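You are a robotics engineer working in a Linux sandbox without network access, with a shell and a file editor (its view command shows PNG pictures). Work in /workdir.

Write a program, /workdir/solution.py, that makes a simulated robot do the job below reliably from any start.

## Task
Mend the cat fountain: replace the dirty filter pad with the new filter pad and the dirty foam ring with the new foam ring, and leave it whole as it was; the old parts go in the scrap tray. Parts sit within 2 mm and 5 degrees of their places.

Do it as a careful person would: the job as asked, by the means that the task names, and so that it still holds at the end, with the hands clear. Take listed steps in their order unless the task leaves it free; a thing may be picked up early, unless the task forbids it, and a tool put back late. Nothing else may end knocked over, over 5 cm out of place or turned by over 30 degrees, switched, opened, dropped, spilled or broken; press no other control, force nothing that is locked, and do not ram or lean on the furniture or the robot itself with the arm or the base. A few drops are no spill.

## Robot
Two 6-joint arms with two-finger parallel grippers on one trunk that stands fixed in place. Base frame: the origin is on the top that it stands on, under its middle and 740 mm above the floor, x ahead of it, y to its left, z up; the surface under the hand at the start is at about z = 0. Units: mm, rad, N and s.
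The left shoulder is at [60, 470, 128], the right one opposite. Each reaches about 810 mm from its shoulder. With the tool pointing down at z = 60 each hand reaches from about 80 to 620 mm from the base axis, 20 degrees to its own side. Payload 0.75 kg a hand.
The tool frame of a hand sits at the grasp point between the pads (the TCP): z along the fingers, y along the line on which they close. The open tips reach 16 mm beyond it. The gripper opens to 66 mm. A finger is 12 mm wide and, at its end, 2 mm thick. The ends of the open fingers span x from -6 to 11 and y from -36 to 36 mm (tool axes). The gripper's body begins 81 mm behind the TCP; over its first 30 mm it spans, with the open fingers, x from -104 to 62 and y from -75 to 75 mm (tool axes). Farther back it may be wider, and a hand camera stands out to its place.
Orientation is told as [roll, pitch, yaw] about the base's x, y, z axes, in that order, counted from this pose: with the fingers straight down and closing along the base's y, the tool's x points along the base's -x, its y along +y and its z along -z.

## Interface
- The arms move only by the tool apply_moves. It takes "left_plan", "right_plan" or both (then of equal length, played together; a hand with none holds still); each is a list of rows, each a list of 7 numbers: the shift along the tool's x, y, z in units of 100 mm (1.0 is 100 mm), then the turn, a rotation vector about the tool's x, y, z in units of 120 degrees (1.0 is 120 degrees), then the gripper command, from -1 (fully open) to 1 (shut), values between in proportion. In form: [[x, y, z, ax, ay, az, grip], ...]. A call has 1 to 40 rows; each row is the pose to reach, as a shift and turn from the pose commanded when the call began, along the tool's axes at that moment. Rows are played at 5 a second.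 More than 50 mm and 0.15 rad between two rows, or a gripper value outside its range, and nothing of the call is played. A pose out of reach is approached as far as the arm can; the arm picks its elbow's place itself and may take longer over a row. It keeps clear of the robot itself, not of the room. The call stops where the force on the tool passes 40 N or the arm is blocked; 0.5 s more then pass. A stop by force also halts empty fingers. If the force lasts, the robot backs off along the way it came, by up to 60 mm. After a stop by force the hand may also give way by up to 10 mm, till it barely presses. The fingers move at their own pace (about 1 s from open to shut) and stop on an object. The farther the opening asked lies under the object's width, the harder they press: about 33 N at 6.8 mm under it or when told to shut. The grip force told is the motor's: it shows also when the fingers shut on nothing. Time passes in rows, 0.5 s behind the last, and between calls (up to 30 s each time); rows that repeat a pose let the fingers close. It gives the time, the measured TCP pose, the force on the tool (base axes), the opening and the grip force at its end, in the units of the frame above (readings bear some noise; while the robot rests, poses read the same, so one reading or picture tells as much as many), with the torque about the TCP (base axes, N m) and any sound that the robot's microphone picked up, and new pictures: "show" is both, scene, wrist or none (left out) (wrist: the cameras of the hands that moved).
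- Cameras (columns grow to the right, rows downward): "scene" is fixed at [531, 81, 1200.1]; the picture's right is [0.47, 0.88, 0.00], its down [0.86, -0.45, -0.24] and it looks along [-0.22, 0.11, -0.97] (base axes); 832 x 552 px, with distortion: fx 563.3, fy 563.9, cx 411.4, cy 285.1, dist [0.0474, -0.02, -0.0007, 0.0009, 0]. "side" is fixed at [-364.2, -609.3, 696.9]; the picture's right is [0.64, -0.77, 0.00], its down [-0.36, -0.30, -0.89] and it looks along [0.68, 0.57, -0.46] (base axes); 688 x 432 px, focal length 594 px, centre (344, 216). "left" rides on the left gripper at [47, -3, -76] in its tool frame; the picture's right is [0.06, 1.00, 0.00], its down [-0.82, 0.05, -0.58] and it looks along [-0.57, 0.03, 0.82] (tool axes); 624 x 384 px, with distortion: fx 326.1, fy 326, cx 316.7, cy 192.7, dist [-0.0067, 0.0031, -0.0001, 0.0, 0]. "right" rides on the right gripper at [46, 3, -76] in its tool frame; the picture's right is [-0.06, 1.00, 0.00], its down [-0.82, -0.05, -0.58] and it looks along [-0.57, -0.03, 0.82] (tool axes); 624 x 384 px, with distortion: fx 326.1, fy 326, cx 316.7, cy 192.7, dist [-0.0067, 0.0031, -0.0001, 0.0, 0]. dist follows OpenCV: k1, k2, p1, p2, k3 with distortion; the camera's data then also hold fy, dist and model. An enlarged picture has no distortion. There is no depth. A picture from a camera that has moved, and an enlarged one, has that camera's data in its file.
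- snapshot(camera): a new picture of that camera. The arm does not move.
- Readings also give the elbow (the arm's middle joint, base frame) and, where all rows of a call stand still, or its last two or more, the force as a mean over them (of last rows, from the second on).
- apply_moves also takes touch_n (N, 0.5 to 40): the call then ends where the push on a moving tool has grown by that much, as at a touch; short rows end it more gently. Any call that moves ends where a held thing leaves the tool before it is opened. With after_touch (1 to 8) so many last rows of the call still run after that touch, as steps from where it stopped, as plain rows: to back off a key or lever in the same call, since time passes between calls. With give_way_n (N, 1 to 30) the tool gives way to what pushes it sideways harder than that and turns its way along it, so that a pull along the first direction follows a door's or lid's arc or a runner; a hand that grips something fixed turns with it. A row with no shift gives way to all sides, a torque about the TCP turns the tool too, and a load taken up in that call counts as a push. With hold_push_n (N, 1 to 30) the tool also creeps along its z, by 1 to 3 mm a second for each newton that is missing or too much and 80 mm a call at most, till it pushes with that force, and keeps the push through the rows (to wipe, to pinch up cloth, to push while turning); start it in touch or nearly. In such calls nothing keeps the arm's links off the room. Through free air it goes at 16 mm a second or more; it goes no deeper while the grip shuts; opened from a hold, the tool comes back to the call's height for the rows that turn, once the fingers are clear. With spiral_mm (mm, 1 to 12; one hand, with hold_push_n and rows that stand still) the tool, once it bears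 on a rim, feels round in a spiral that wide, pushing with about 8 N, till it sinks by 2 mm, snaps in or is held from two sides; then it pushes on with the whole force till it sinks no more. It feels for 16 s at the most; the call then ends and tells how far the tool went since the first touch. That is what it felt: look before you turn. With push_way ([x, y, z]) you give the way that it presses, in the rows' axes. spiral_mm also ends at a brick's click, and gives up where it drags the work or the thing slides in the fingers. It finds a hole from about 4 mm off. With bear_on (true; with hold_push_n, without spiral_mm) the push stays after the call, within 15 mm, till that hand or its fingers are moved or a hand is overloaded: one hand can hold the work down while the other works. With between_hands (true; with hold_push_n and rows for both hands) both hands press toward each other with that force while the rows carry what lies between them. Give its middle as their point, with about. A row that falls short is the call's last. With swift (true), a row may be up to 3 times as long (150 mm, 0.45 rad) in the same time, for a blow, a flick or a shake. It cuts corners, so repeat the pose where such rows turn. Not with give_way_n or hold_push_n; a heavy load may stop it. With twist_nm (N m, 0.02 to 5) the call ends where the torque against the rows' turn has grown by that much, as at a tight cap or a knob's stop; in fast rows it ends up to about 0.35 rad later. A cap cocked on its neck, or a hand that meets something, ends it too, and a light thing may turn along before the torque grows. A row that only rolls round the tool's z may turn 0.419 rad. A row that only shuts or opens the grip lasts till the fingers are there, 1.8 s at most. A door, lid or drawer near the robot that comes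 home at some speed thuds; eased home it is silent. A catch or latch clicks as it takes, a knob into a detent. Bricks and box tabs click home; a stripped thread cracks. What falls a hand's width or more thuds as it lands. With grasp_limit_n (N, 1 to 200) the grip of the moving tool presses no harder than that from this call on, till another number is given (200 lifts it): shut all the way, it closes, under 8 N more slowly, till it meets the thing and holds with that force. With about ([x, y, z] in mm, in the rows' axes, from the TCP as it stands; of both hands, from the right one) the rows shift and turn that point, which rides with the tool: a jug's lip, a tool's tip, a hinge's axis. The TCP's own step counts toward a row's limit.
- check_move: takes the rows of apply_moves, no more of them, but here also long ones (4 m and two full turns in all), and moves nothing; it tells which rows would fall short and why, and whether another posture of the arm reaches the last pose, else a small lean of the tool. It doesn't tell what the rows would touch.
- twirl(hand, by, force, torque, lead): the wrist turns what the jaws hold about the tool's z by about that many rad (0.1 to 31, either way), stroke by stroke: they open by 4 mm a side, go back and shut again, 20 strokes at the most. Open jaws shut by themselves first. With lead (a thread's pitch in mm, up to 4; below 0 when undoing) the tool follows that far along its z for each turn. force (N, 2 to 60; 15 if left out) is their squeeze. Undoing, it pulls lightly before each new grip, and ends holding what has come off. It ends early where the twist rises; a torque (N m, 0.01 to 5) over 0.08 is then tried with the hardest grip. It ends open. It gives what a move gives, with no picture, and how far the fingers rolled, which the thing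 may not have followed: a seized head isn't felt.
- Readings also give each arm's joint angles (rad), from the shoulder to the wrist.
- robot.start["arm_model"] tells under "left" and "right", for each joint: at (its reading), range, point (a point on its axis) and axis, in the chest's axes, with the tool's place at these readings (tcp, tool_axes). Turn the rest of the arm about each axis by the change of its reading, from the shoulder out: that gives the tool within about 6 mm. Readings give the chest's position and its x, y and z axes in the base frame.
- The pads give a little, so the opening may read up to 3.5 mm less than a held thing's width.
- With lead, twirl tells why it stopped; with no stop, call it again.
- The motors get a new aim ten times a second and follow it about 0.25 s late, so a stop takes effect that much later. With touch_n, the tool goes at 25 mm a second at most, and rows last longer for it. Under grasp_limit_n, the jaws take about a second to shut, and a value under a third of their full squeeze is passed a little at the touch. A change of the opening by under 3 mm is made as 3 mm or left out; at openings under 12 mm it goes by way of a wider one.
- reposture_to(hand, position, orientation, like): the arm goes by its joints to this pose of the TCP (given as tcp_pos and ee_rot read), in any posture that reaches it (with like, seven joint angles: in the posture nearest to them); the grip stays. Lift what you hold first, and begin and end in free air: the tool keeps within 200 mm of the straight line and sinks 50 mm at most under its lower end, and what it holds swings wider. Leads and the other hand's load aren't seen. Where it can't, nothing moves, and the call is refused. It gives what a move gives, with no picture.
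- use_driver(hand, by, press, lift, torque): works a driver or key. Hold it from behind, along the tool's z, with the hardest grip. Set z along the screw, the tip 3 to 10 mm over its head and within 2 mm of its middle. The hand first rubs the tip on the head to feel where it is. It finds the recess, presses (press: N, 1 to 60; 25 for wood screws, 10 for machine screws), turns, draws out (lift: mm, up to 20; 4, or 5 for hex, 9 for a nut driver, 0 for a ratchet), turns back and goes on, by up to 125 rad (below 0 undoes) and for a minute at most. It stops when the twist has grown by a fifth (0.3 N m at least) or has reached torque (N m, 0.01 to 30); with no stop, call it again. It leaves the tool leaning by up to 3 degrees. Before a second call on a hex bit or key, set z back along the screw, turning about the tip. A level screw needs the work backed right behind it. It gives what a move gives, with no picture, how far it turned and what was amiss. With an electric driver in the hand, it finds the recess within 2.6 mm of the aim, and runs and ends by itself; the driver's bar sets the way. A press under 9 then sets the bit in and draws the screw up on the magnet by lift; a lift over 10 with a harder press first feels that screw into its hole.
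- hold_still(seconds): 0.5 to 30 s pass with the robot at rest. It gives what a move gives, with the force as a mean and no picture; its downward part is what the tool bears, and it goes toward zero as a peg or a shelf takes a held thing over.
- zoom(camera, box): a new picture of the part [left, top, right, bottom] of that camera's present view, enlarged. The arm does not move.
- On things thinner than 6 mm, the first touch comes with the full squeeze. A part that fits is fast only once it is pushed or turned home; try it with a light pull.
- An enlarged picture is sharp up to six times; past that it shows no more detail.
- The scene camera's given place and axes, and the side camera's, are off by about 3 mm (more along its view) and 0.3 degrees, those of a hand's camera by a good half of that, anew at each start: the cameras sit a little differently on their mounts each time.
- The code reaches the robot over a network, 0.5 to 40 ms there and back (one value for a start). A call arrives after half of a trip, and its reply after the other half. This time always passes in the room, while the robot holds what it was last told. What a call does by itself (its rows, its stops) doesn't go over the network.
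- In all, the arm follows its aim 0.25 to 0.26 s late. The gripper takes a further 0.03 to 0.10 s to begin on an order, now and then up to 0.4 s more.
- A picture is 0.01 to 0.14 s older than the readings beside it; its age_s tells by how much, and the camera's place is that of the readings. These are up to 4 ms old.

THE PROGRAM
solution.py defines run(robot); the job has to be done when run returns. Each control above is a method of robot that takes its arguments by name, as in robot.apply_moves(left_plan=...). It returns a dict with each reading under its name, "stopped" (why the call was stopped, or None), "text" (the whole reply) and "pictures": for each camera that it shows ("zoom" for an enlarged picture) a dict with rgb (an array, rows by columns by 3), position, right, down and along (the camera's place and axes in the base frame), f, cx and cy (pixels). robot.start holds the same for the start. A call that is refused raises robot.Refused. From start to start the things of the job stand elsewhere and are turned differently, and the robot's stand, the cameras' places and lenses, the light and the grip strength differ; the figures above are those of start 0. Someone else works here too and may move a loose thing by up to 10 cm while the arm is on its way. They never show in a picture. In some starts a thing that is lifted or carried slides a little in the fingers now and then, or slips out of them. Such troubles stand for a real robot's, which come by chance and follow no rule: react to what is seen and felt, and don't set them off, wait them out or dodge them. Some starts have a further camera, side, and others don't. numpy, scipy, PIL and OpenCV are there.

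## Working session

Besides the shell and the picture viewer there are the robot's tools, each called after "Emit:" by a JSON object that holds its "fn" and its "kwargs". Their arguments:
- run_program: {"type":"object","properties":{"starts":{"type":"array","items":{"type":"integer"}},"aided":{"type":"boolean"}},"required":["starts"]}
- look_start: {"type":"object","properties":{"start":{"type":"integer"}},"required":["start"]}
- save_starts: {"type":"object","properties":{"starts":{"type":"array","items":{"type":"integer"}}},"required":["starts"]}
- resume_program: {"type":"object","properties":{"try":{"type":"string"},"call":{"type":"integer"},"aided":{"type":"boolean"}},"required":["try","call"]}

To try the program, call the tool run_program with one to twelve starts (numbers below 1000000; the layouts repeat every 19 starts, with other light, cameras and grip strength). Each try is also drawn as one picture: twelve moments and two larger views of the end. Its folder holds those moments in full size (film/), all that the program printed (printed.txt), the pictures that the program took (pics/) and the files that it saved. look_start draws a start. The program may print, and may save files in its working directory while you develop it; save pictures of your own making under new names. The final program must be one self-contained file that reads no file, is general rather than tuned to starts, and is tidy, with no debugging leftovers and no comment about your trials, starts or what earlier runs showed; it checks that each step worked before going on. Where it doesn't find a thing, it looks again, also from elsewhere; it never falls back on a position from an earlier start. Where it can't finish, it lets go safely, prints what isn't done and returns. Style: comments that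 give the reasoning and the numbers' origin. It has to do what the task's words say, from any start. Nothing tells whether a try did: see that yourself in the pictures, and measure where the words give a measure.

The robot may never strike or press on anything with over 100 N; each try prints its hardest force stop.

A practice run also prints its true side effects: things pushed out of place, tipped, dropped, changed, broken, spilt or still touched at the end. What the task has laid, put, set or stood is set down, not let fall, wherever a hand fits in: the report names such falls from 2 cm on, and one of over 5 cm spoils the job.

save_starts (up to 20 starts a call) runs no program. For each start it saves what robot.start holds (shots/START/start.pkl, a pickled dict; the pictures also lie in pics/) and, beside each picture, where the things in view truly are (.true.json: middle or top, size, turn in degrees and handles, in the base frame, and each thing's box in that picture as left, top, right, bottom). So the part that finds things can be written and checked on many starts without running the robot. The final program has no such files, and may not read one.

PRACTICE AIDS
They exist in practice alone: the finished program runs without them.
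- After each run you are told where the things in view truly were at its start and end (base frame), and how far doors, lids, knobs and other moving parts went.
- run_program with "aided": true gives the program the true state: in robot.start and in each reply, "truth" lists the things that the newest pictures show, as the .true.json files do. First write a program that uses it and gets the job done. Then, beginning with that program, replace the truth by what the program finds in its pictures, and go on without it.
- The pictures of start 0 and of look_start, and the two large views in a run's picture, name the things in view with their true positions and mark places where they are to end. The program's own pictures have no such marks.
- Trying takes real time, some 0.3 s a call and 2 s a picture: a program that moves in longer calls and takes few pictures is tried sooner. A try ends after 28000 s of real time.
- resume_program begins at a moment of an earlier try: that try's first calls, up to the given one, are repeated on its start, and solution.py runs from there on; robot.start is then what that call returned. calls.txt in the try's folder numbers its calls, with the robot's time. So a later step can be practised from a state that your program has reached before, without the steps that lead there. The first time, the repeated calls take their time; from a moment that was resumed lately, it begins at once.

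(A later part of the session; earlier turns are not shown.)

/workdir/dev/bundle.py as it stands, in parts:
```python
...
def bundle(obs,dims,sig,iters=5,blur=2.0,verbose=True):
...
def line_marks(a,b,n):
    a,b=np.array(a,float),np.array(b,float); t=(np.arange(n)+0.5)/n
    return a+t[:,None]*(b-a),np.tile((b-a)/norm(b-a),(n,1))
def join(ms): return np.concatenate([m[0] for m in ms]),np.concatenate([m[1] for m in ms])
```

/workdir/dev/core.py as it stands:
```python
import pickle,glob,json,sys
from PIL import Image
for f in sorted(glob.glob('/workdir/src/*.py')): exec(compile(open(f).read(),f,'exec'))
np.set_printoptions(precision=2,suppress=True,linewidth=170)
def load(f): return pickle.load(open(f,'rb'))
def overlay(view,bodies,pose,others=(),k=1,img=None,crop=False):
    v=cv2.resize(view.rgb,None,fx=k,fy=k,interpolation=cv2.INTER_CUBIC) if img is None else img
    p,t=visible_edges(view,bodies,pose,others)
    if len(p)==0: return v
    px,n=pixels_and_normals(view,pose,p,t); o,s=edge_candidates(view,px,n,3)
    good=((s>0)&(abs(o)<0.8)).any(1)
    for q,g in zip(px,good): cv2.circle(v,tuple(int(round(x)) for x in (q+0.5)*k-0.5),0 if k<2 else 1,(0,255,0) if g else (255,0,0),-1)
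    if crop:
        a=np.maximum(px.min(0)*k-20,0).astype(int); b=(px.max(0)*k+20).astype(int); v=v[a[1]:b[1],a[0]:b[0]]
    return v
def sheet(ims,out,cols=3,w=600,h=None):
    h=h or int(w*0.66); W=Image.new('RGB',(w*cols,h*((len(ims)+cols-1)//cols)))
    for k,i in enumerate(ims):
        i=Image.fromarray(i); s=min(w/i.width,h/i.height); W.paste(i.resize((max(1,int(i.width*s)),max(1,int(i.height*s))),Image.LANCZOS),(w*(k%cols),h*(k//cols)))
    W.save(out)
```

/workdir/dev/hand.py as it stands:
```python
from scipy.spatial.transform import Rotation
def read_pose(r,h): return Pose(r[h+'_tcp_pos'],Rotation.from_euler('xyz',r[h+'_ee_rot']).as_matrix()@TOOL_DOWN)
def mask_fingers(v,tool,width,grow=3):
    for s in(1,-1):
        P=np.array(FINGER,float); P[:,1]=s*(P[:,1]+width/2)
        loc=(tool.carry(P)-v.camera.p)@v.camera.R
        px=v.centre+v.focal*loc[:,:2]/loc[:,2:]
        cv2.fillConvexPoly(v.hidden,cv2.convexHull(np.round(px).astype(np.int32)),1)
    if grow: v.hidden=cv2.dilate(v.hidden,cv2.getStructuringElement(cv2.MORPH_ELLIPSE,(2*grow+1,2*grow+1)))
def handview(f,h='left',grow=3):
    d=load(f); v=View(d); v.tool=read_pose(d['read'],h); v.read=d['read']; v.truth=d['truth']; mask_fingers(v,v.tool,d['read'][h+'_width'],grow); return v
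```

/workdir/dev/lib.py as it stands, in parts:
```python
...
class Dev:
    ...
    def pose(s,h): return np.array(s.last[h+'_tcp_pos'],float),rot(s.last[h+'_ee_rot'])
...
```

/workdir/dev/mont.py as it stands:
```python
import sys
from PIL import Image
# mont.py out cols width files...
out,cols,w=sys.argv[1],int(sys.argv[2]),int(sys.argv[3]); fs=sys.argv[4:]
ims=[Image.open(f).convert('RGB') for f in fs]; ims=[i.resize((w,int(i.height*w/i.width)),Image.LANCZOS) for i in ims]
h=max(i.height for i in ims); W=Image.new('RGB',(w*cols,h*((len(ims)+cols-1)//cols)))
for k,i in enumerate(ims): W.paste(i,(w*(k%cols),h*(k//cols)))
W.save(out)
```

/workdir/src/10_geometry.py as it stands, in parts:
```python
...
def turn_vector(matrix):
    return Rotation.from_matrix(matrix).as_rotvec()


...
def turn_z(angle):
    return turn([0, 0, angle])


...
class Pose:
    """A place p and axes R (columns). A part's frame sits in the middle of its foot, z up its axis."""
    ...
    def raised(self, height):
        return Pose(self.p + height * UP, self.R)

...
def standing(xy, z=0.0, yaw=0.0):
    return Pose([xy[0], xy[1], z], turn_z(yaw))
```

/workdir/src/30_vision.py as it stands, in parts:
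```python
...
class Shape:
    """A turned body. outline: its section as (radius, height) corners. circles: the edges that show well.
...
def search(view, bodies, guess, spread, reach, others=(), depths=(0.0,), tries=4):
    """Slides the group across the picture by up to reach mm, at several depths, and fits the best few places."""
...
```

```bash
cd /workdir && cat dev/e5.py && ls runs/009_start1 | head -80 && ls runs/007_start1 && python3 -c "
import pickle
d=pickle.load(open('shots/1/start.pkl','rb'))
print([k for k in d])
print(d['arm_model'])
print({k:(v if k!='rgb' else v.shape) for k,v in d['pictures']['scene'].items()})
"; cat shots/1/pics/*scene.true.json; nproc; free -g
```

```text
def run(robot):
    d=Mv(robot); h='left'; rng=np.random.default_rng(1)
    def sync(h,p,R):
        d.call('reposture_to',hand=h,position=[float(x) for x in p],orientation=[float(x) for x in rpy(R)],like=d.last[h+'_joint angles']); d.cmd[h]=(np.array(p,float),R); d.b[h][1]=0
    sync(h,*d.pose(h))
    d.line('right',[250,-400,330],rot([0,0,0]),quiet=True)
    k=0
    for name,n in(('steel dome',14),('filter pad',8),('foam ring',6)):
        P=np.array(truth(robot.start,name)['centre'])
        az=math.atan2(P[1]-470,P[0]-60)
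        for i in range(n):
            yaw=az+rng.uniform(-1,1); tilt=rng.uniform(-0.45,0.1); roll=rng.uniform(-0.15,0.15)
            if i==0: yaw,tilt,roll=az,0,0
            R=Rz(yaw)@Ry(tilt)@Rx(roll)@R0
            v=R@np.array([-0.35,0,0.94]); dist=rng.uniform(170,260) if name=='steel dome' else rng.uniform(150,260)
            p=P-v*dist-R@[47,-3,-76]
            p[2]=max(p[2],200 if name=='steel dome' else 90 if np.linalg.norm(p[:2]-truth(robot.start,'steel dome')['centre'][:2])>190 else 200)
            if i==0: q,Q=d.pose(h); d.line(h,[q[0],q[1],260],Q,quiet=True); d.line(h,[p[0],p[1],260],R,quiet=True)
            d.line(h,p,R); d.call('hold_still',seconds=0.5); d.snap(h,f'c{k:02d}_{name[:4]}'); k+=1
    q,Q=d.pose(h); d.line(h,[q[0],q[1],260],Q,quiet=True)
    d.line(h,[250,150,200],rot([0,0,0]),quiet=True)
    d.line('right',[250,-230,300],rot([0,-0.96,math.pi/2]),quiet=True)
    d.snap('right','prof0'); d.zoom_at('right',[250,150,270],100,'prof1')
    d.line(h,[250,150,200],rot([0,0,-math.pi/2]),quiet=True); d.zoom_at('right',[250,150,270],100,'prof2')
c00_stee.pkl
c00_stee.png
c01_stee.pkl
c01_stee.png
c02_stee.pkl
c02_stee.png
c03_stee.pkl
c03_stee.png
c04_stee.pkl
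c04_stee.png
c05_stee.pkl
c05_stee.png
c06_stee.pkl
c06_stee.png
c07_stee.pkl
c07_stee.png
c08_stee.pkl
c08_stee.png
c09_stee.pkl
c09_stee.png
c10_stee.pkl
c10_stee.png
c11_stee.pkl
c11_stee.png
c12_stee.pkl
c12_stee.png
c13_stee.pkl
c13_stee.png
c14_filt.pkl
c14_filt.png
c15_filt.pkl
c15_filt.png
c16_filt.pkl
c16_filt.png
c17_filt.pkl
c17_filt.png
c18_filt.pkl
c18_filt.png
c19_filt.pkl
c19_filt.png
c20_filt.pkl
c20_filt.png
c21_filt.pkl
c21_filt.png
c22_foam.pkl
c22_foam.png
c23_foam.pkl
c23_foam.png
c24_foam.pkl
c24_foam.png
c25_foam.pkl
c25_foam.png
c26_foam.pkl
c26_foam.png
c27_foam.pkl
c27_foam.png
calls.txt
film
film.png
pics
printed.txt
prof0.pkl
prof0.png
prof1.pkl
prof1.png
prof2.pkl
prof2.png
solution.py
calls.txt
dome_g0.pkl
dome_g0.png
dome_g1.pkl
dome_g1.png
dome_gs.pkl
dome_gs.png
dome_put.pkl
dome_put.png
dome_up.pkl
dome_up.png
dome_upr.pkl
dome_upr.png
film
film.png
flower_g0.pkl
flower_g0.png
flower_g1.pkl
flower_g1.png
flower_gs.pkl
flower_gs.png
flower_put.pkl
flower_put.png
flower_up.pkl
flower_up.png
flower_upr.pkl
flower_upr.png
holder_g0.pkl
holder_g0.png
holder_g1.pkl
holder_g1.png
holder_gs.pkl
holder_gs.png
holder_put.pkl
holder_put.png
holder_up.pkl
holder_up.png
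holder_upr.pkl
holder_upr.png
pad_g0.pkl
pad_g0.png
pad_g1.pkl
pad_g1.png
pad_gs.pkl
pad_gs.png
pad_put.pkl
pad_put.png
pad_up.pkl
pad_up.png
pad_upr.pkl
pad_upr.png
pics
printed.txt
solution.py
v1_l.pkl
v1_l.png
v1_lz.pkl
v1_lz.png
v1_r.pkl
v1_r.png
v1_s.pkl
v1_s.png
v2_l.pkl
v2_l.png
v2_lz.pkl
v2_lz.png
v2_r.pkl
v2_r.png
v2_s.pkl
v2_s.png
v3_l.pkl
v3_l.png
v3_lz.pkl
v3_lz.png
v3_r.pkl
v3_r.png
v3_s.pkl
v3_s.png
v4_l.pkl
v4_l.png
v4_lz.pkl
v4_lz.png
v4_r.pkl
v4_r.png
v4_s.pkl
v4_s.png
['stopped', 'text', 'time', 'left_tcp_pos', 'left_ee_rot', 'left_force', 'left_ft_torque', 'left_width', 'left_gripper_force', 'left_joint angles', 'left_elbow', 'right_tcp_pos', 'right_ee_rot', 'right_force', 'right_ft_torque', 'right_width', 'right_gripper_force', 'right_joint angles', 'right_elbow', 'chest position', 'chest axes', 'pictures', 'arm_model']
{'left': {'at': [0.61994, -0.28187, 0.0, 1.52873, -0.00087, 1.90276, 0.61854], 'range': [[-3.05433, 3.05433], [-1.81514, 1.22173], [0.0, 0.0], [0.03491, 3.10669], [-3.05433, 3.05433], [-1.8326, 2.19911], [-3.05433, 3.05433]], 'point': [[60.0, 470.0, -48.0], [60.0, 470.0, 0.0], [60.0, 470.0, 0.0], [38.6, 485.2, 304.8], [193.0, 375.1, 368.4], [270.1, 320.0, 400.2], [269.5, 320.6, 295.5]], 'axis': [[0.0, 0.0, -1.0], [0.581, 0.8139, 0.0], [0.0, 0.0, 0.0], [0.581, 0.8139, 0.0], [-0.7716, 0.5508, -0.3182], [0.5808, 0.814, 0.0008], [0.0062, -0.0053, 1.0]], 'slides': [False, False, False, False, False, False, False], 'tcp': [269.0, 321.1, 200.5], 'tool_axes': [[-1.0, 0.0003, 0.0054], [0.0003, 1.0, 0.0053], [-0.0054, 0.0053, -1.0]]}, 'right': {'at': [0.00122, -0.33545, 0.0, 1.58319, -0.00122, 1.90154, -0.00401], 'range': [[-3.05433, 3.05433], [-1.81514, 1.22173], [0.0, 0.0], [0.03491, 3.10669], [-3.05433, 3.05433], [-1.8326, 2.19911], [-3.05433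, 3.05433]], 'point': [[60.0, -470.0, -48.0], [60.0, -470.0, 0.0], [60.0, -470.0, 0.0], [17.5, -470.0, 302.9], [207.1, -469.8, 366.4], [301.9, -469.7, 398.2], [301.1, -469.8, 293.4]], 'axis': [[0.0, 0.0, 1.0], [-0.0011, 1.0, 0.0], [0.0, 0.0, 0.0], [-0.0011, 1.0, 0.0], [0.9482, 0.0011, 0.3175], [-0.0008, 1.0, -0.0011], [-0.0077, -0.0011, -1.0]], 'slides': [False, False, False, False, False, False, False], 'tcp': [300.5, -469.9, 198.4], 'tool_axes': [[-1.0, -0.004, 0.0069], [-0.004, 1.0, -0.0011], [-0.0069, -0.0011, -1.0]]}}
{'position': array([ -50. ,   90.6, 1185.2]), 'right': array([-0.2559, -0.9667,  0.    ]), 'down': array([-0.9322,  0.2468, -0.2646]), 'along': array([ 0.2558, -0.0677, -0.9644]), 'f': 698.1, 'cx': 411.4, 'cy': 285.1, 'fy': 698.8, 'dist': array([ 0.0474, -0.02  , -0.0007,  0.0009,  0.    ]), 'model': 'radial', 'age_s': 0.024, 'rgb': (552, 832, 3)}
{"time_s": 0.0, "things": [{"name": "cat fountain bowl", "centre": [246.0, 139.0, 69.0], "size": [170.0, 170.0, 138.0], "yaw": -74.0, "tilt": 0, "foot_top_z": [0.0, 138.0], "box": [299, 293, 389, 357]}, {"name": "foam ring", "centre": [229.0, 302.0, 13.0], "size": [51.0, 51.0, 26.0], "yaw": -84.0, "tilt": 0, "foot_top_z": [0.0, 26.0], "box": [232, 327, 266, 360]}, {"name": "filter pad", "centre": [264.0, 505.0, 11.0], "size": [138.0, 138.0, 21.0], "yaw": 73.0, "tilt": 0, "foot_top_z": [0.0, 21.0], "box": [86, 315, 170, 397]}, {"name": "steel dome", "centre": [246.0, 139.0, 98.0], "size": [170.0, 170.0, 48.0], "yaw": -74.0, "tilt": 0, "foot_top_z": [74.0, 122.0], "box": [284, 250, 388, 351]}, {"name": "flower spout", "centre": [246.0, 139.0, 139.0], "size": [54.0, 54.0, 33.0], "yaw": -74.0, "tilt": 0, "foot_top_z": [122.0, 155.0], "box": [314, 274, 349, 307]}, {"name": "scrap tray", "top": [440.0, -120.0, 4.0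], "size": [244.0, 164.0], "yaw": -90.0}, {"name": "leaflet", "centre": [576.0, 281.0, 133.0], "size": [420.0, 193.0, 265.0], "yaw": -96.0, "tilt": 0, "foot_top_z": [0.0, 265.0], "box": [30, 31, 344, 216]}]}2
               total        used        free      shared  buff/cache   available
Mem:               3           0           3           0           0           3
Swap:              0           0           0
```

View /workdir/start0/pics/000_scene.png

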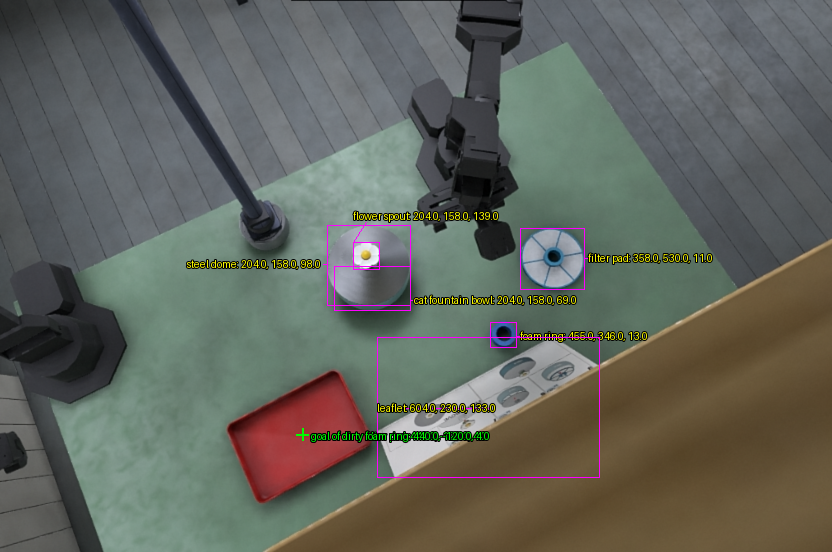

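```bash
cd /workdir && python3 dev/mont.py /tmp/m.png 3 624 runs/007_start1/{flower_g0,flower_up,v1_l,dome_up,v2_l,pad_up,v3_l,holder_up,v4_l}.png runs/008_start1/{cage_up,v5_l,r100}.png; ls runs/008_start1 runs/004_start1 | grep png | tr '\n' ' '
```

```text
film.png j0_1.png j0_3.png j1_1.png j1_3.png j2_1.png j2_3.png j3_1.png j3_3.png j4_1.png j4_3.png j5_1.png j5_3.png r1.png r1y.png r1z.png scene_f.png scene_filt.png scene_foam.png side_f.png side_f2.png side_filt.png side_foam.png cage_g0.png cage_g1.png cage_gs.png cage_put.png cage_up.png cage_upr.png film.png r100.png r50.png r60.png r70.png rr50.png rr60.png rr70.png v5_l.png v5_lz.png v5_r.png v5_s.png 
```

View /tmp/m.png

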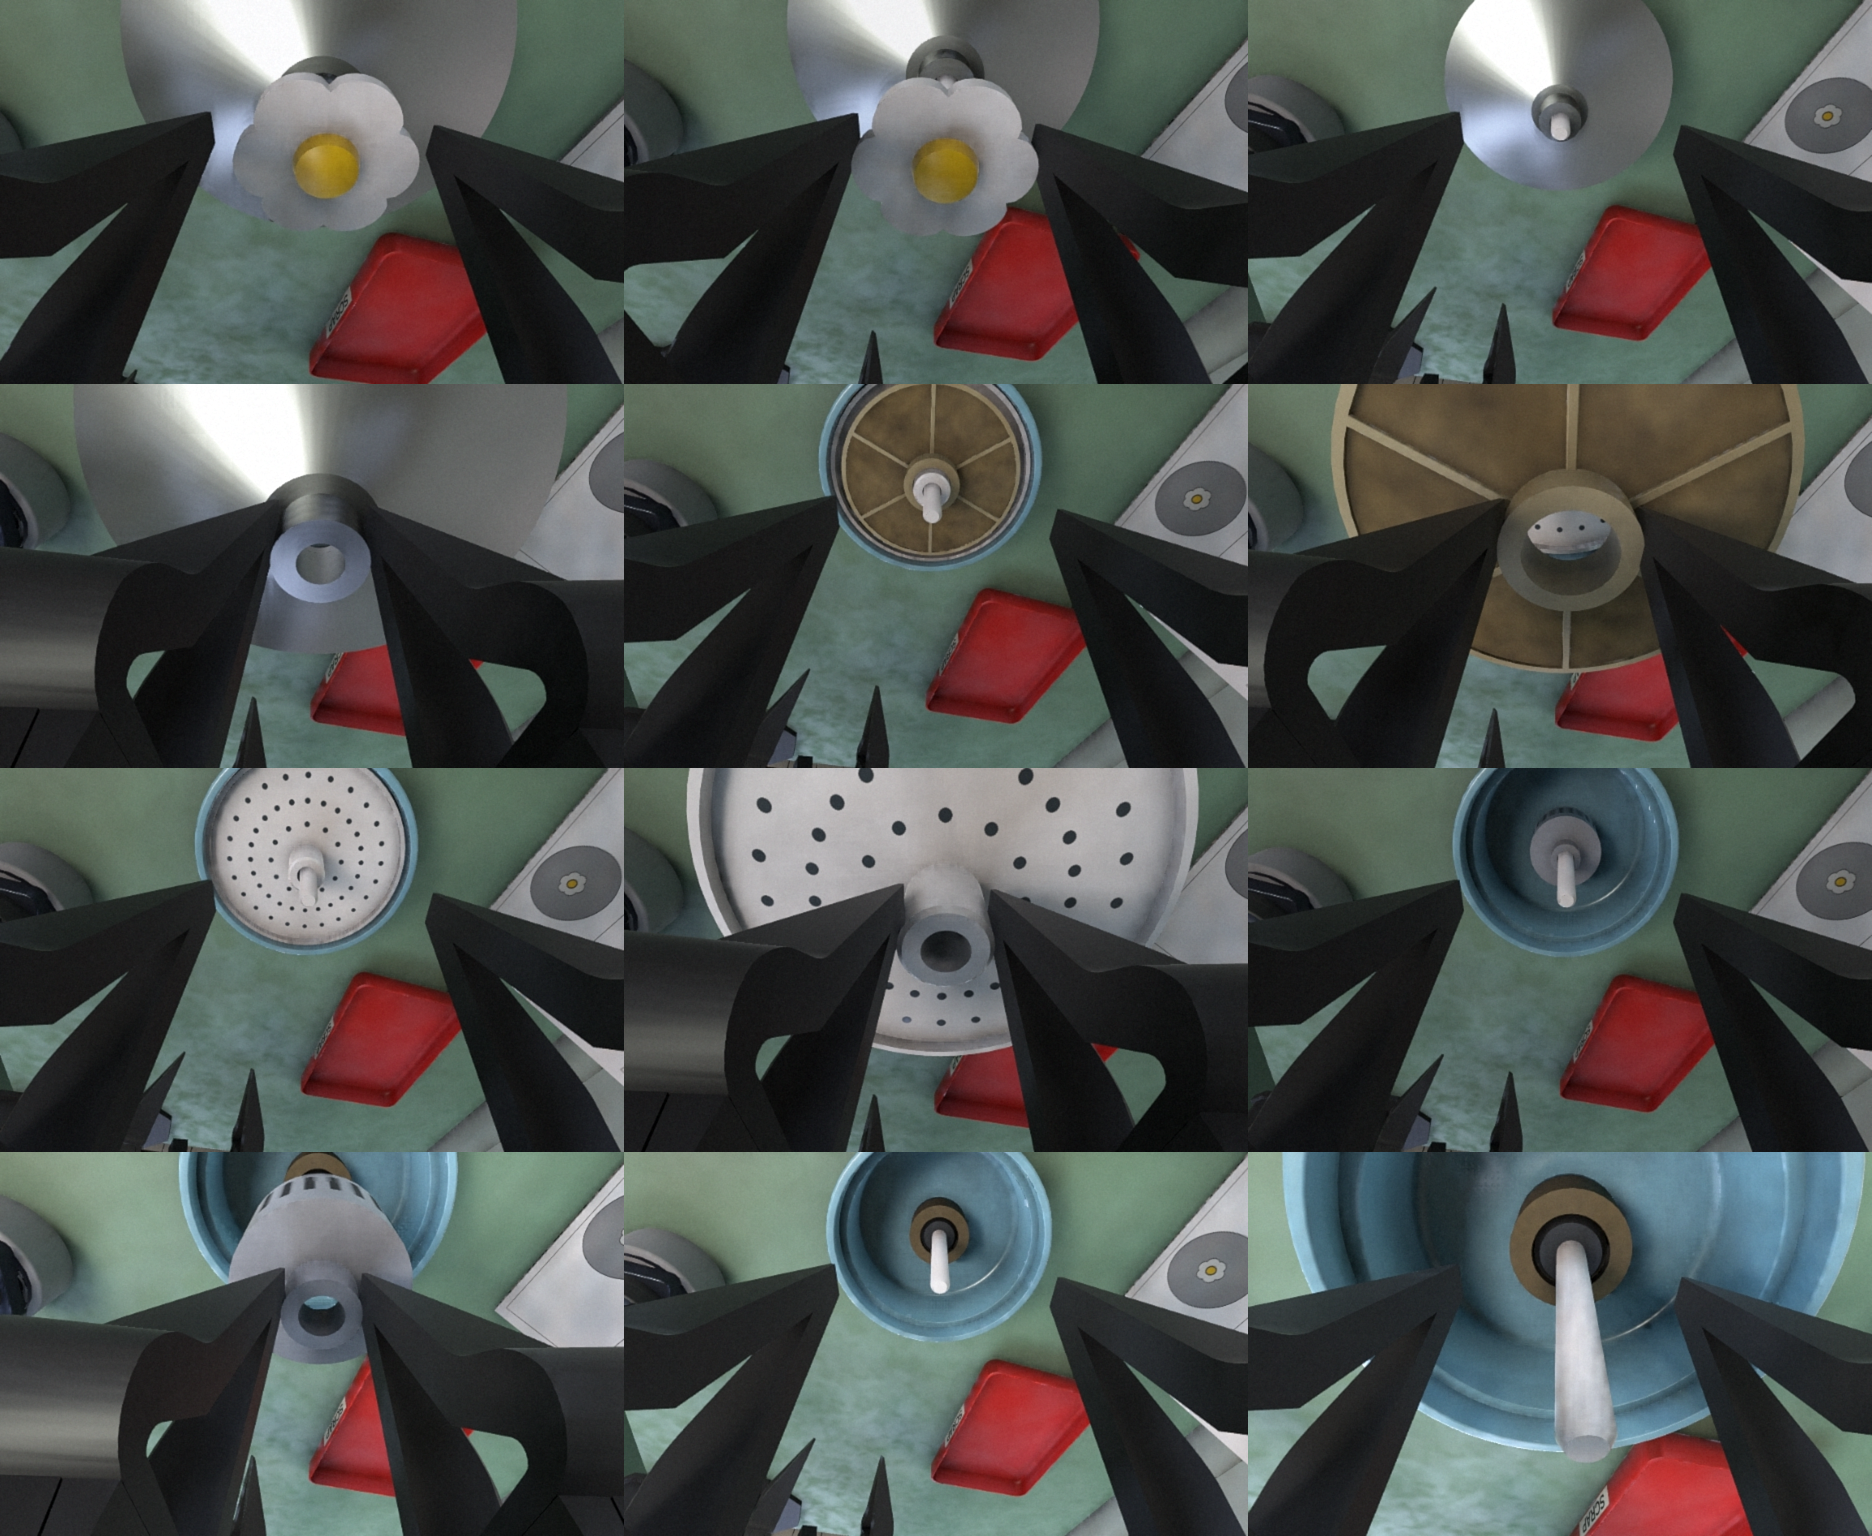

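```bash
cd /workdir && python3 - <<'E'
import json,glob
S={}
for s in range(19):
    for f in glob.glob(f'shots/{s}/pics/*.true.json'):
        for t in json.load(open(f))['things']: S.setdefault(t['name'],set()).add(tuple(t['size']))
print(S)
E
cat > dev/shapes0.py <<'E'
def lobes(R,r,z,n=10):
    # outline of six round lobes, lobe tips on the y axis
    P=[];T=[]
    half=math.pi/6
    # angle on a lobe at which it meets its neighbour
    x=R*math.cos(half)+math.sqrt(r*r-(R*math.sin(half))**2); end=math.atan2(x*math.sin(half),x*math.cos(half)-R)
    for k in range(6):
        a=math.pi/2+k*math.pi/3; b=a+np.linspace(-end,end,n+2)[1:-1]
        P.append(np.column_stack([R*math.cos(a)+r*np.cos(b),R*math.sin(a)+r*np.sin(b),np.full(n,z)])); T.append(np.column_stack([-np.sin(b),np.cos(b),0*b]))
    return np.concatenate(P),np.concatenate(T)
def spokes(r0,r1,w,z,n=10):
    ms=[]
    for k in range(6):
        Rk=turn_z(k*math.pi/3)
        for s in(1,-1): ms.append(line_marks(Rk@[r0,s*w,z],Rk@[r1,s*w,z],n))
    return join(ms)
def flower(d): return Shape([(0,0),(d['fs'],0),(d['fs'],d['fz0']),(23,d['fz0']),(23,d['fz']),(d['fb'],d['fz']),(d['fb'],d['fh']),(0,d['fh'])],[(d['fb'],d['fh']),(d['fb'],d['fz'])],[],lobes(d['fR'],d['fr'],d['fz']))
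def dome(d): return Shape([(78,0),(78,d['dz0']),(d['dr'],d['dz0']),(d['dr'],d['dz']),(d['dc'],d['dcz']),(d['dn'],d['dcz']),(d['dn'],48),(d['db'],48),(d['db'],28)],[(d['dr'],d['dz']),(d['dc'],d['dcz']),(d['dn'],48),(d['db'],48)],[(d['dn'],d['dcz'],48)])
def pad(d): return Shape([(d['pb'],0),(d['pr'],0),(d['pr'],d['pz']),(d['pi'],d['pz']),(d['pi'],d['pf']),(d['ph'],d['pf']),(d['ph'],d['pt']),(d['pb'],d['pt'])],[(d['pr'],0),(d['pr'],d['pz']),(d['pi'],d['pz']),(d['ph'],d['pf']),(d['ph'],d['pt']),(d['pb'],d['pt'])],[],spokes(24,63,d['pw'],d['ps']))
def ring(d): return Shape([(d['ri'],0),(d['rr'],0),(d['rr'],d['rh']),(d['ri'],d['rh'])],[(d['rr'],0),(d['rr'],d['rh']),(d['ri'],d['rh']),(d['ri'],0)],[(d['rr'],0,d['rh'])])
D=dict(fs=11.5,fz0=21,fz=27,fb=10,fh=33,fR=15.5,fr=11.5,dr=85,dz0=6,dz=8,dc=20,dcz=30,dn=14,db=7.3,pb=14.5,pr=69,pz=7,pi=66,pf=6,ph=21,pt=21,pw=1.2,ps=7,ri=16.3,rr=25.5,rh=26)
E
cat > /tmp/a.py <<'E'
exec(open('dev/core.py').read()); exec(open('dev/hand.py').read()); exec(open('dev/bundle.py').read()); exec(open('dev/shapes0.py').read())
import time
I=Pose([0,0,0])
mk={'stee':lambda d:[(dome(d),I),(flower(d),I.raised(48))],'filt':lambda d:[(pad(d),I)],'foam':lambda d:[(ring(d),I)]}
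nm={'stee':('steel dome',74),'filt':('filter pad',0),'foam':('foam ring',0)}
out=[];ims=[]
for s in(1,2,8):
    T={t['name']:t for f in glob.glob(f'shots/{s}/pics/*.true.json') for t in json.load(open(f))['things']}
    for f in sorted(glob.glob(f'runs/009_start{s}/c*.pkl')):
        k=f[-8:-4]; v=handview(f); t=T[nm[k][0]]; g=standing(t['centre'],nm[k][1],math.radians(t['yaw']))
        t0=time.time(); se=search(v,mk[k](D),g,[10,10,10,.06,.06,.1],30,depths=(-8,0,8)); 
        print(s,f[-12:-4],round(se.share,2),se.count,se.pose.p-g.p,np.degrees(turn_vector(se.pose.R@g.R.T)),round(time.time()-t0,2))
        out.append((s,f,k,se.pose.p,se.pose.R,se.share))
        if f[-11:-9] in('00','05','14','22'): ims.append(overlay(v,mk[k](D),se.pose,k=2,crop=True))
pickle.dump(out,open('/tmp/fits0.pkl','wb')); sheet(ims,'/tmp/m.png',4,480,440)
E
python3 /tmp/a.py
```

```text
{'cat fountain bowl': {(170.0, 170.0, 138.0)}, 'foam ring': {(51.0, 51.0, 26.0)}, 'filter pad': {(138.0, 138.0, 21.0)}, 'steel dome': {(170.0, 170.0, 48.0)}, 'flower spout': {(54.0, 54.0, 33.0)}, 'scrap tray': {(250.0, 170.0, 30.0), (244.0, 164.0)}, 'leaflet': {(420.0, 193.0, 265.0)}}
1 c00_stee 0.79 203 [-1.22  0.87  2.01] [-0.48  0.7   0.4 ] 0.2
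1 c01_stee 0.66 172 [0.1  0.36 1.96] [-0.66  0.86  0.21] 0.2
1 c02_stee 0.71 200 [-0.72  2.79  0.32] [-0.63  0.98  0.3 ] 0.19
1 c03_stee 0.77 179 [ 0.2  -0.3   2.52] [-0.55  0.72  0.06] 0.19
1 c04_stee 0.66 165 [ 1.17 -1.74  3.04] [-0.73  0.86  0.45] 0.31
1 c05_stee 0.72 213 [-2.88  3.4  -0.15] [-0.39  0.88  0.69] 0.17
1 c06_stee 0.7 158 [-2.87  1.94  1.43] [-0.29  0.69 -0.22] 0.21
1 c07_stee 0.68 144 [ 0.26 -0.29  2.14] [-0.6   0.64  0.03] 0.2
1 c08_stee 0.79 200 [-1.96  1.67  1.62] [-0.42  0.73  0.58] 0.16
1 c09_stee 0.63 153 [ 0.78 -1.44  2.72] [-0.66  0.81  0.11] 0.22
1 c10_stee 0.76 168 [-1.27  1.36  1.74] [-0.42  0.69  0.25] 0.19
1 c11_stee 0.68 190 [-3.14  2.8   0.51] [-0.39  0.78  0.58] 0.2
1 c12_stee 0.78 193 [-0.09 -1.17  2.3 ] [-0.66  0.78  0.11] 0.17
1 c13_stee 0.74 163 [ 0.38 -0.82  2.38] [-0.5   0.71  0.08] 0.23
1 c14_filt 0.68 315 [ 0.25 -2.17  1.76] [-0.85 -0.21  1.63] 0.19
1 c15_filt 0.6 362 [6.75 1.49 5.04] [-0.8  -0.46  0.76] 0.19
1 c16_filt 0.7 366 [-3.74 -1.94 -1.35] [-1.04  0.3   1.33] 0.19
1 c17_filt 0.69 319 [ 0.42 -2.84  1.99] [-1.01 -0.25  1.42] 0.19
1 c18_filt 0.64 261 [-2.51 -2.44  0.22] [-1.01 -0.01  1.7 ] 0.22
1 c19_filt 0.87 457 [-1.49 -3.21  1.53] [-0.72 -0.25  1.4 ] 0.17
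1 c20_filt 0.7 303 [-2.71 -1.27 -0.24] [-1.1   0.11  1.61] 0.2
1 c21_filt 0.7 299 [-4.3  -0.57 -0.67] [-0.88  0.08  1.58] 0.2
1 c22_foam 0.96 194 [-2.26 -0.75  1.6 ] [-0.91  0.33 -0.  ] 0.13
1 c23_foam 0.97 186 [ 2.26 -0.55  2.94] [-1.32  0.57 -0.  ] 0.15
1 c24_foam 0.96 192 [ 1.2  -2.54  2.73] [-1.02  0.54  0.  ] 0.14
1 c25_foam 0.97 193 [-3.18  3.54 -0.13] [-0.4   0.46 -0.  ] 0.23
1 c26_foam 0.98 105 [-5.24  1.19  0.59] [-0.53 -0.05  0.  ] 0.19
1 c27_foam 1.0 59 [-5.11  1.31 -2.32] [-0.31  0.17  0.  ] 0.08
2 c00_stee 0.79 200 [-5.27 -2.32  1.97] [-0.99  0.54 -0.28] 0.17
2 c01_stee 0.67 173 [-3.92 -1.94  2.32] [-0.98  0.59  1.03] 0.23
2 c02_stee 0.71 199 [-4.8  -1.67  1.75] [-0.95  0.5  -0.53] 0.19
2 c03_stee 0.78 185 [-3.99 -2.11  1.99] [-1.02  0.6  -1.05] 0.19
2 c04_stee 0.64 166 [-2.85 -2.52  2.63] [-1.05  0.53 -0.43] 0.2
2 c05_stee 0.75 220 [-6.26 -1.99  1.14] [-0.78  0.52 -0.07] 0.16
2 c06_stee 0.71 164 [-5.32 -2.35  1.26] [-0.83  0.47 -1.41] 0.21
2 c07_stee 0.69 149 [-3.72 -1.61  1.5 ] [-0.81  0.63 -1.1 ] 0.2
2 c08_stee 0.81 203 [-5.65 -2.33  1.93] [-0.94  0.53 -0.84] 0.16
2 c09_stee 0.62 155 [-3.11 -2.14  2.05] [-0.98  0.58 -1.04] 0.22
2 c10_stee 0.73 165 [-4.88 -1.89  1.66] [-0.9   0.49 -1.01] 0.19
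2 c11_stee 0.7 193 [-5.86 -2.36  0.89] [-0.91  0.45 -0.07] 0.18
2 c12_stee 0.81 203 [-4.11 -2.2   1.81] [-0.98  0.64 -1.2 ] 0.17
2 c13_stee 0.75 168 [-3.9  -1.82  1.65] [-0.93  0.61 -1.39] 0.2
2 c14_filt 0.69 324 [ 0.02 -1.49  0.71] [-0.56 -0.7   0.58] 0.18
2 c15_filt 0.65 378 [1.18 2.6  2.52] [0.39 0.8  0.03] 0.19
2 c16_filt 0.73 383 [-0.78 -2.74 -0.33] [-0.86 -0.19  0.2 ] 0.19
2 c17_filt 0.67 313 [ 0.99 -1.47  1.08] [-0.4  -0.71  0.56] 0.19
2 c18_filt 0.65 265 [-0.48 -2.17 -0.23] [-0.6  -0.4   0.63] 0.24
2 c19_filt 0.85 441 [-0.21 -3.12  0.16] [-0.53 -0.7   0.46] 0.19
2 c20_filt 0.72 312 [-0.99 -2.01 -0.38] [-0.74 -0.31  0.51] 0.21
2 c21_filt 0.72 312 [-1.98 -2.28 -1.04] [-0.74 -0.12  0.59] 0.2
2 c22_foam 0.94 188 [-1.58 -1.31  0.74] [-0.89 -0.45  0.  ] 0.17
2 c23_foam 0.96 185 [ 0.44 -0.22  1.94] [-0.85 -0.43  0.01] 0.14
2 c24_foam 0.96 192 [-0.57 -1.49  1.14] [-1.24 -0.17  0.  ] 0.13
2 c25_foam 0.97 194 [-2.85 -2.14 -0.09] [-0.89 -0.21  0.  ] 0.13
2 c26_foam 0.96 191 [-2.36 -1.48 -0.07] [-0.74 -0.22 -0.  ] 0.17
2 c27_foam 0.95 187 [-2.53 -1.95 -0.29] [-0.7  -0.09  0.  ] 0.18
8 c00_stee 0.79 219 [21.91 -7.5   3.21] [ 0.12 -6.09 -1.21] 0.16
8 c01_stee 0.41 108 [13.99 -7.84  2.26] [-1.4  -4.63 -1.94] 0.21
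8 c02_stee 0.67 197 [  8.45 -13.83  12.94] [-1.13 -5.89 -0.63] 0.19
8 c03_stee 0.74 180 [17.89 -3.64 -1.49] [ 0.62 -6.11 -0.31] 0.18
8 c04_stee 0.38 97 [14.08  0.66 -9.26] [-0.35 -2.49  1.36] 0.2
8 c05_stee 0.76 238 [ 13.84 -19.09  15.46] [-1.48 -5.92 -0.86] 0.16
8 c06_stee 0.33 77 [  4.88 -12.39   4.37] [-0.76 -1.3  -2.5 ] 0.22
8 c07_stee 0.47 105 [18.24 -7.26  1.01] [-0.53 -2.72 -2.07] 0.2
8 c08_stee 0.83 240 [ 20.82 -10.73   5.8 ] [-0.22 -6.22 -1.63] 0.16
8 c09_stee 0.4 101 [13.9  -0.86 -4.13] [ 0.66 -3.29 -2.36] 0.21
8 c10_stee 0.77 176 [14.44 -8.88  2.63] [-0.04 -6.27 -0.68] 0.19
8 c11_stee 0.72 210 [ 15.32 -16.52  10.41] [-1.21 -6.14 -0.81] 0.17
8 c12_stee 0.79 195 [21.9  -6.33  1.69] [ 0.22 -6.1   0.21] 0.17
8 c13_stee 0.74 170 [16.95 -3.74 -2.54] [ 0.7  -6.09 -2.08] 0.22
8 c14_filt 0.69 323 [ 5.19 13.09  5.18] [ 5.15 -3.45 -2.77] 0.19
8 c15_filt 0.7 320 [-10.98  19.59  -3.6 ] [ 6.01 -0.72 -1.51] 0.17
8 c16_filt 0.75 425 [11.15 -0.72 14.03] [ 3.78 -3.99 -3.51] 0.18
8 c17_filt 0.68 338 [ 2.28 14.94  2.39] [ 5.51 -2.85 -2.44] 0.19
8 c18_filt 0.54 225 [ 7.28 -1.58  8.47] [ 2.32 -2.58 -2.32] 0.3
8 c19_filt 0.87 480 [12.58 14.    8.47] [ 4.83 -3.87 -2.27] 0.17
8 c20_filt 0.68 300 [ 6.78 -4.17 11.45] [ 3.46 -4.06 -1.14] 0.2
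8 c21_filt 0.69 292 [ 10.07 -12.28  11.64] [ 2.5  -4.16 -2.1 ] 0.19
8 c22_foam 0.95 190 [20.23  3.92  1.54] [ 1.86 -5.01 -0.  ] 0.12
8 c23_foam 0.91 86 [14.63 11.97 -4.75] [ 1.58 -2.77 -0.01] 0.09
8 c24_foam 0.94 188 [13.42  8.58 -3.6 ] [ 2.98 -4.9   0.  ] 0.12
8 c25_foam 0.96 192 [20.03 -6.21 11.34] [ 1.25 -5.97  0.01] 0.11
8 c26_foam 0.98 196 [18.77 -5.17  9.21] [ 1.3  -5.75 -0.  ] 0.11
8 c27_foam 0.91 129 [17.99 -9.16 10.27] [ 0.37 -5.03 -0.01] 0.09
```

View /tmp/m.png

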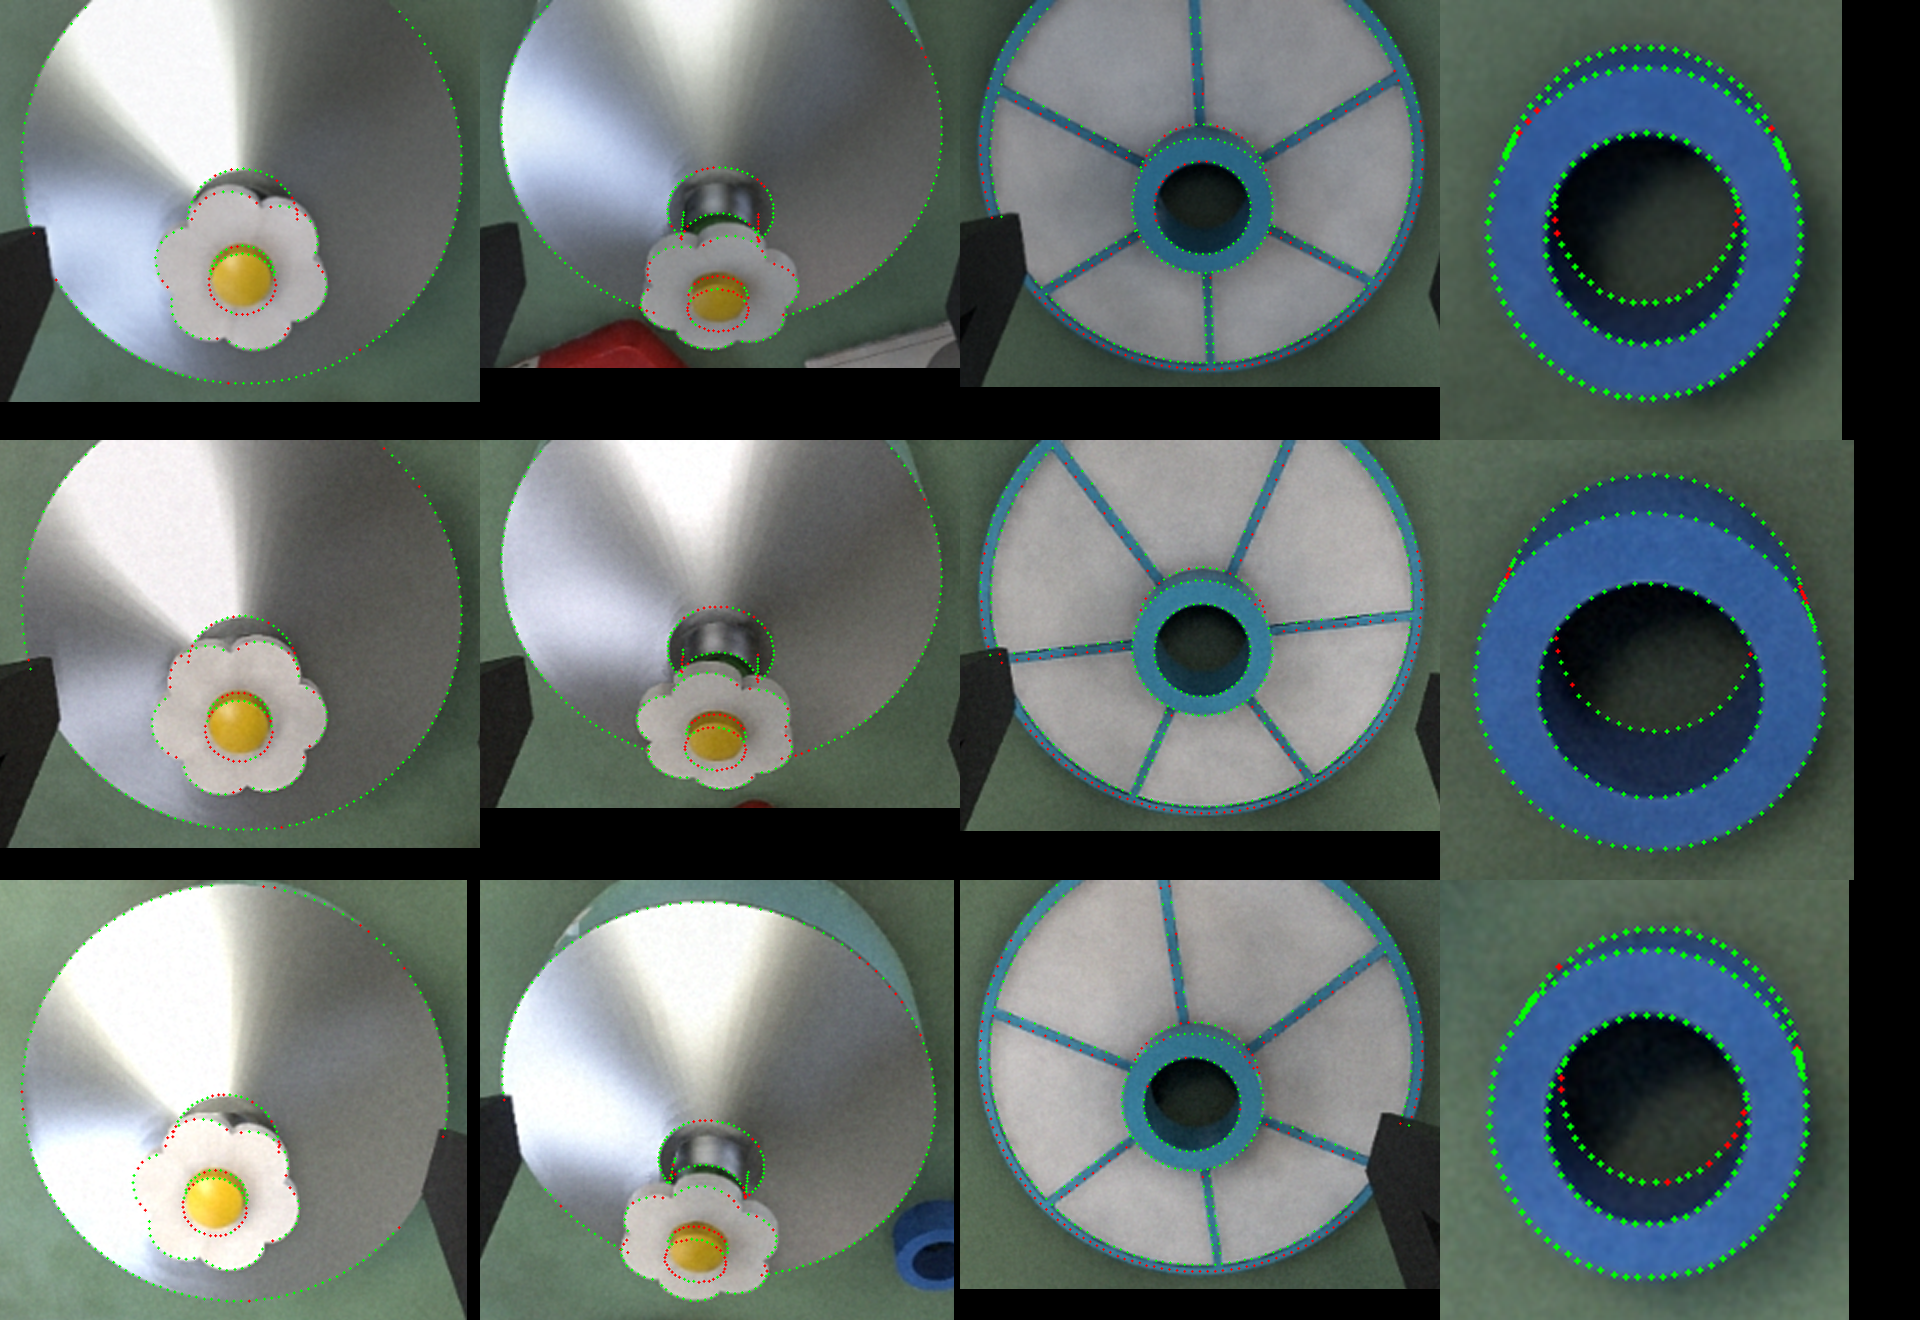

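```bash
cd /workdir && cat > /tmp/a.py <<'E'
exec(open('dev/core.py').read()); exec(open('dev/hand.py').read()); exec(open('dev/bundle.py').read()); exec(open('dev/shapes0.py').read())
I=Pose([0,0,0])
mk={'stee':lambda d:[(dome(d),I),(flower(d),I.raised(48))],'filt':lambda d:[(pad(d),I)],'foam':lambda d:[(ring(d),I)]}
F=load('/tmp/fits0.pkl')
D.update(pi=65,fh=31,fb=9.5)
sig={'stee':dict(fz=2,fb=1,fh=2,fR=1,fr=1,dc=1,dcz=2,dn=1),'filt':dict(pb=1,pz=1,pi=1,pf=1,ph=1,pt=.5,pw=.5,ps=1),'foam':dict(ri=1,rh=.5)}
ims=[]
for k in mk:
    obs=[dict(view=handview(f),make=mk[k],pose=Pose(p,R),spread=[10,10,10,.06,.06,.1]) for s,f,kk,p,R,sh in F if kk==k and sh>.6]
    D=bundle(obs,D,sig[k],iters=7,blur=2.5)
    for o in obs[:2]+obs[5:7]: ims.append(overlay(o['view'],mk[k](D),o['pose'],k=3,crop=True))
sheet(ims[:8],'/tmp/m.png',4,480,480)
pickle.dump(D,open('/tmp/D.pkl','wb'))
E
python3 /tmp/a.py
```

```text
0 share 0.714 min 0.63
1 share 0.775 min 0.7
2 share 0.815 min 0.73
3 share 0.848 min 0.77
4 share 0.85 min 0.77
5 share 0.849 min 0.77
6 share 0.849 min 0.77
{'fz': (26.75, 0.21), 'fb': (8.89, 0.04), 'fh': (29.44, 0.22), 'fR': (14.04, 0.2), 'fr': (13.02, 0.17), 'dc': (19.89, 0.07), 'dcz': (30.67, 0.27), 'dn': (14.08, 0.13)}
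0 share 0.69 min 0.51
1 share 0.878 min 0.68
2 share 0.893 min 0.69
3 share 0.889 min 0.66
4 share 0.884 min 0.66
5 share 0.883 min 0.66
6 share 0.883 min 0.67
{'pb': (14.22, 0.04), 'pz': (7.46, 0.28), 'pi': (65.37, 0.05), 'pf': (7.0, 0.31), 'ph': (20.84, 0.04), 'pt': (20.43, 0.27), 'pw': (1.69, 0.03), 'ps': (7.5, 0.28)}
0 share 0.961 min 0.92
1 share 0.965 min 0.93
2 share 0.967 min 0.93
3 share 0.966 min 0.93
4 share 0.965 min 0.93
5 share 0.965 min 0.93
6 share 0.965 min 0.94
{'ri': (16.29, 0.05), 'rh': (25.77, 0.25)}
```

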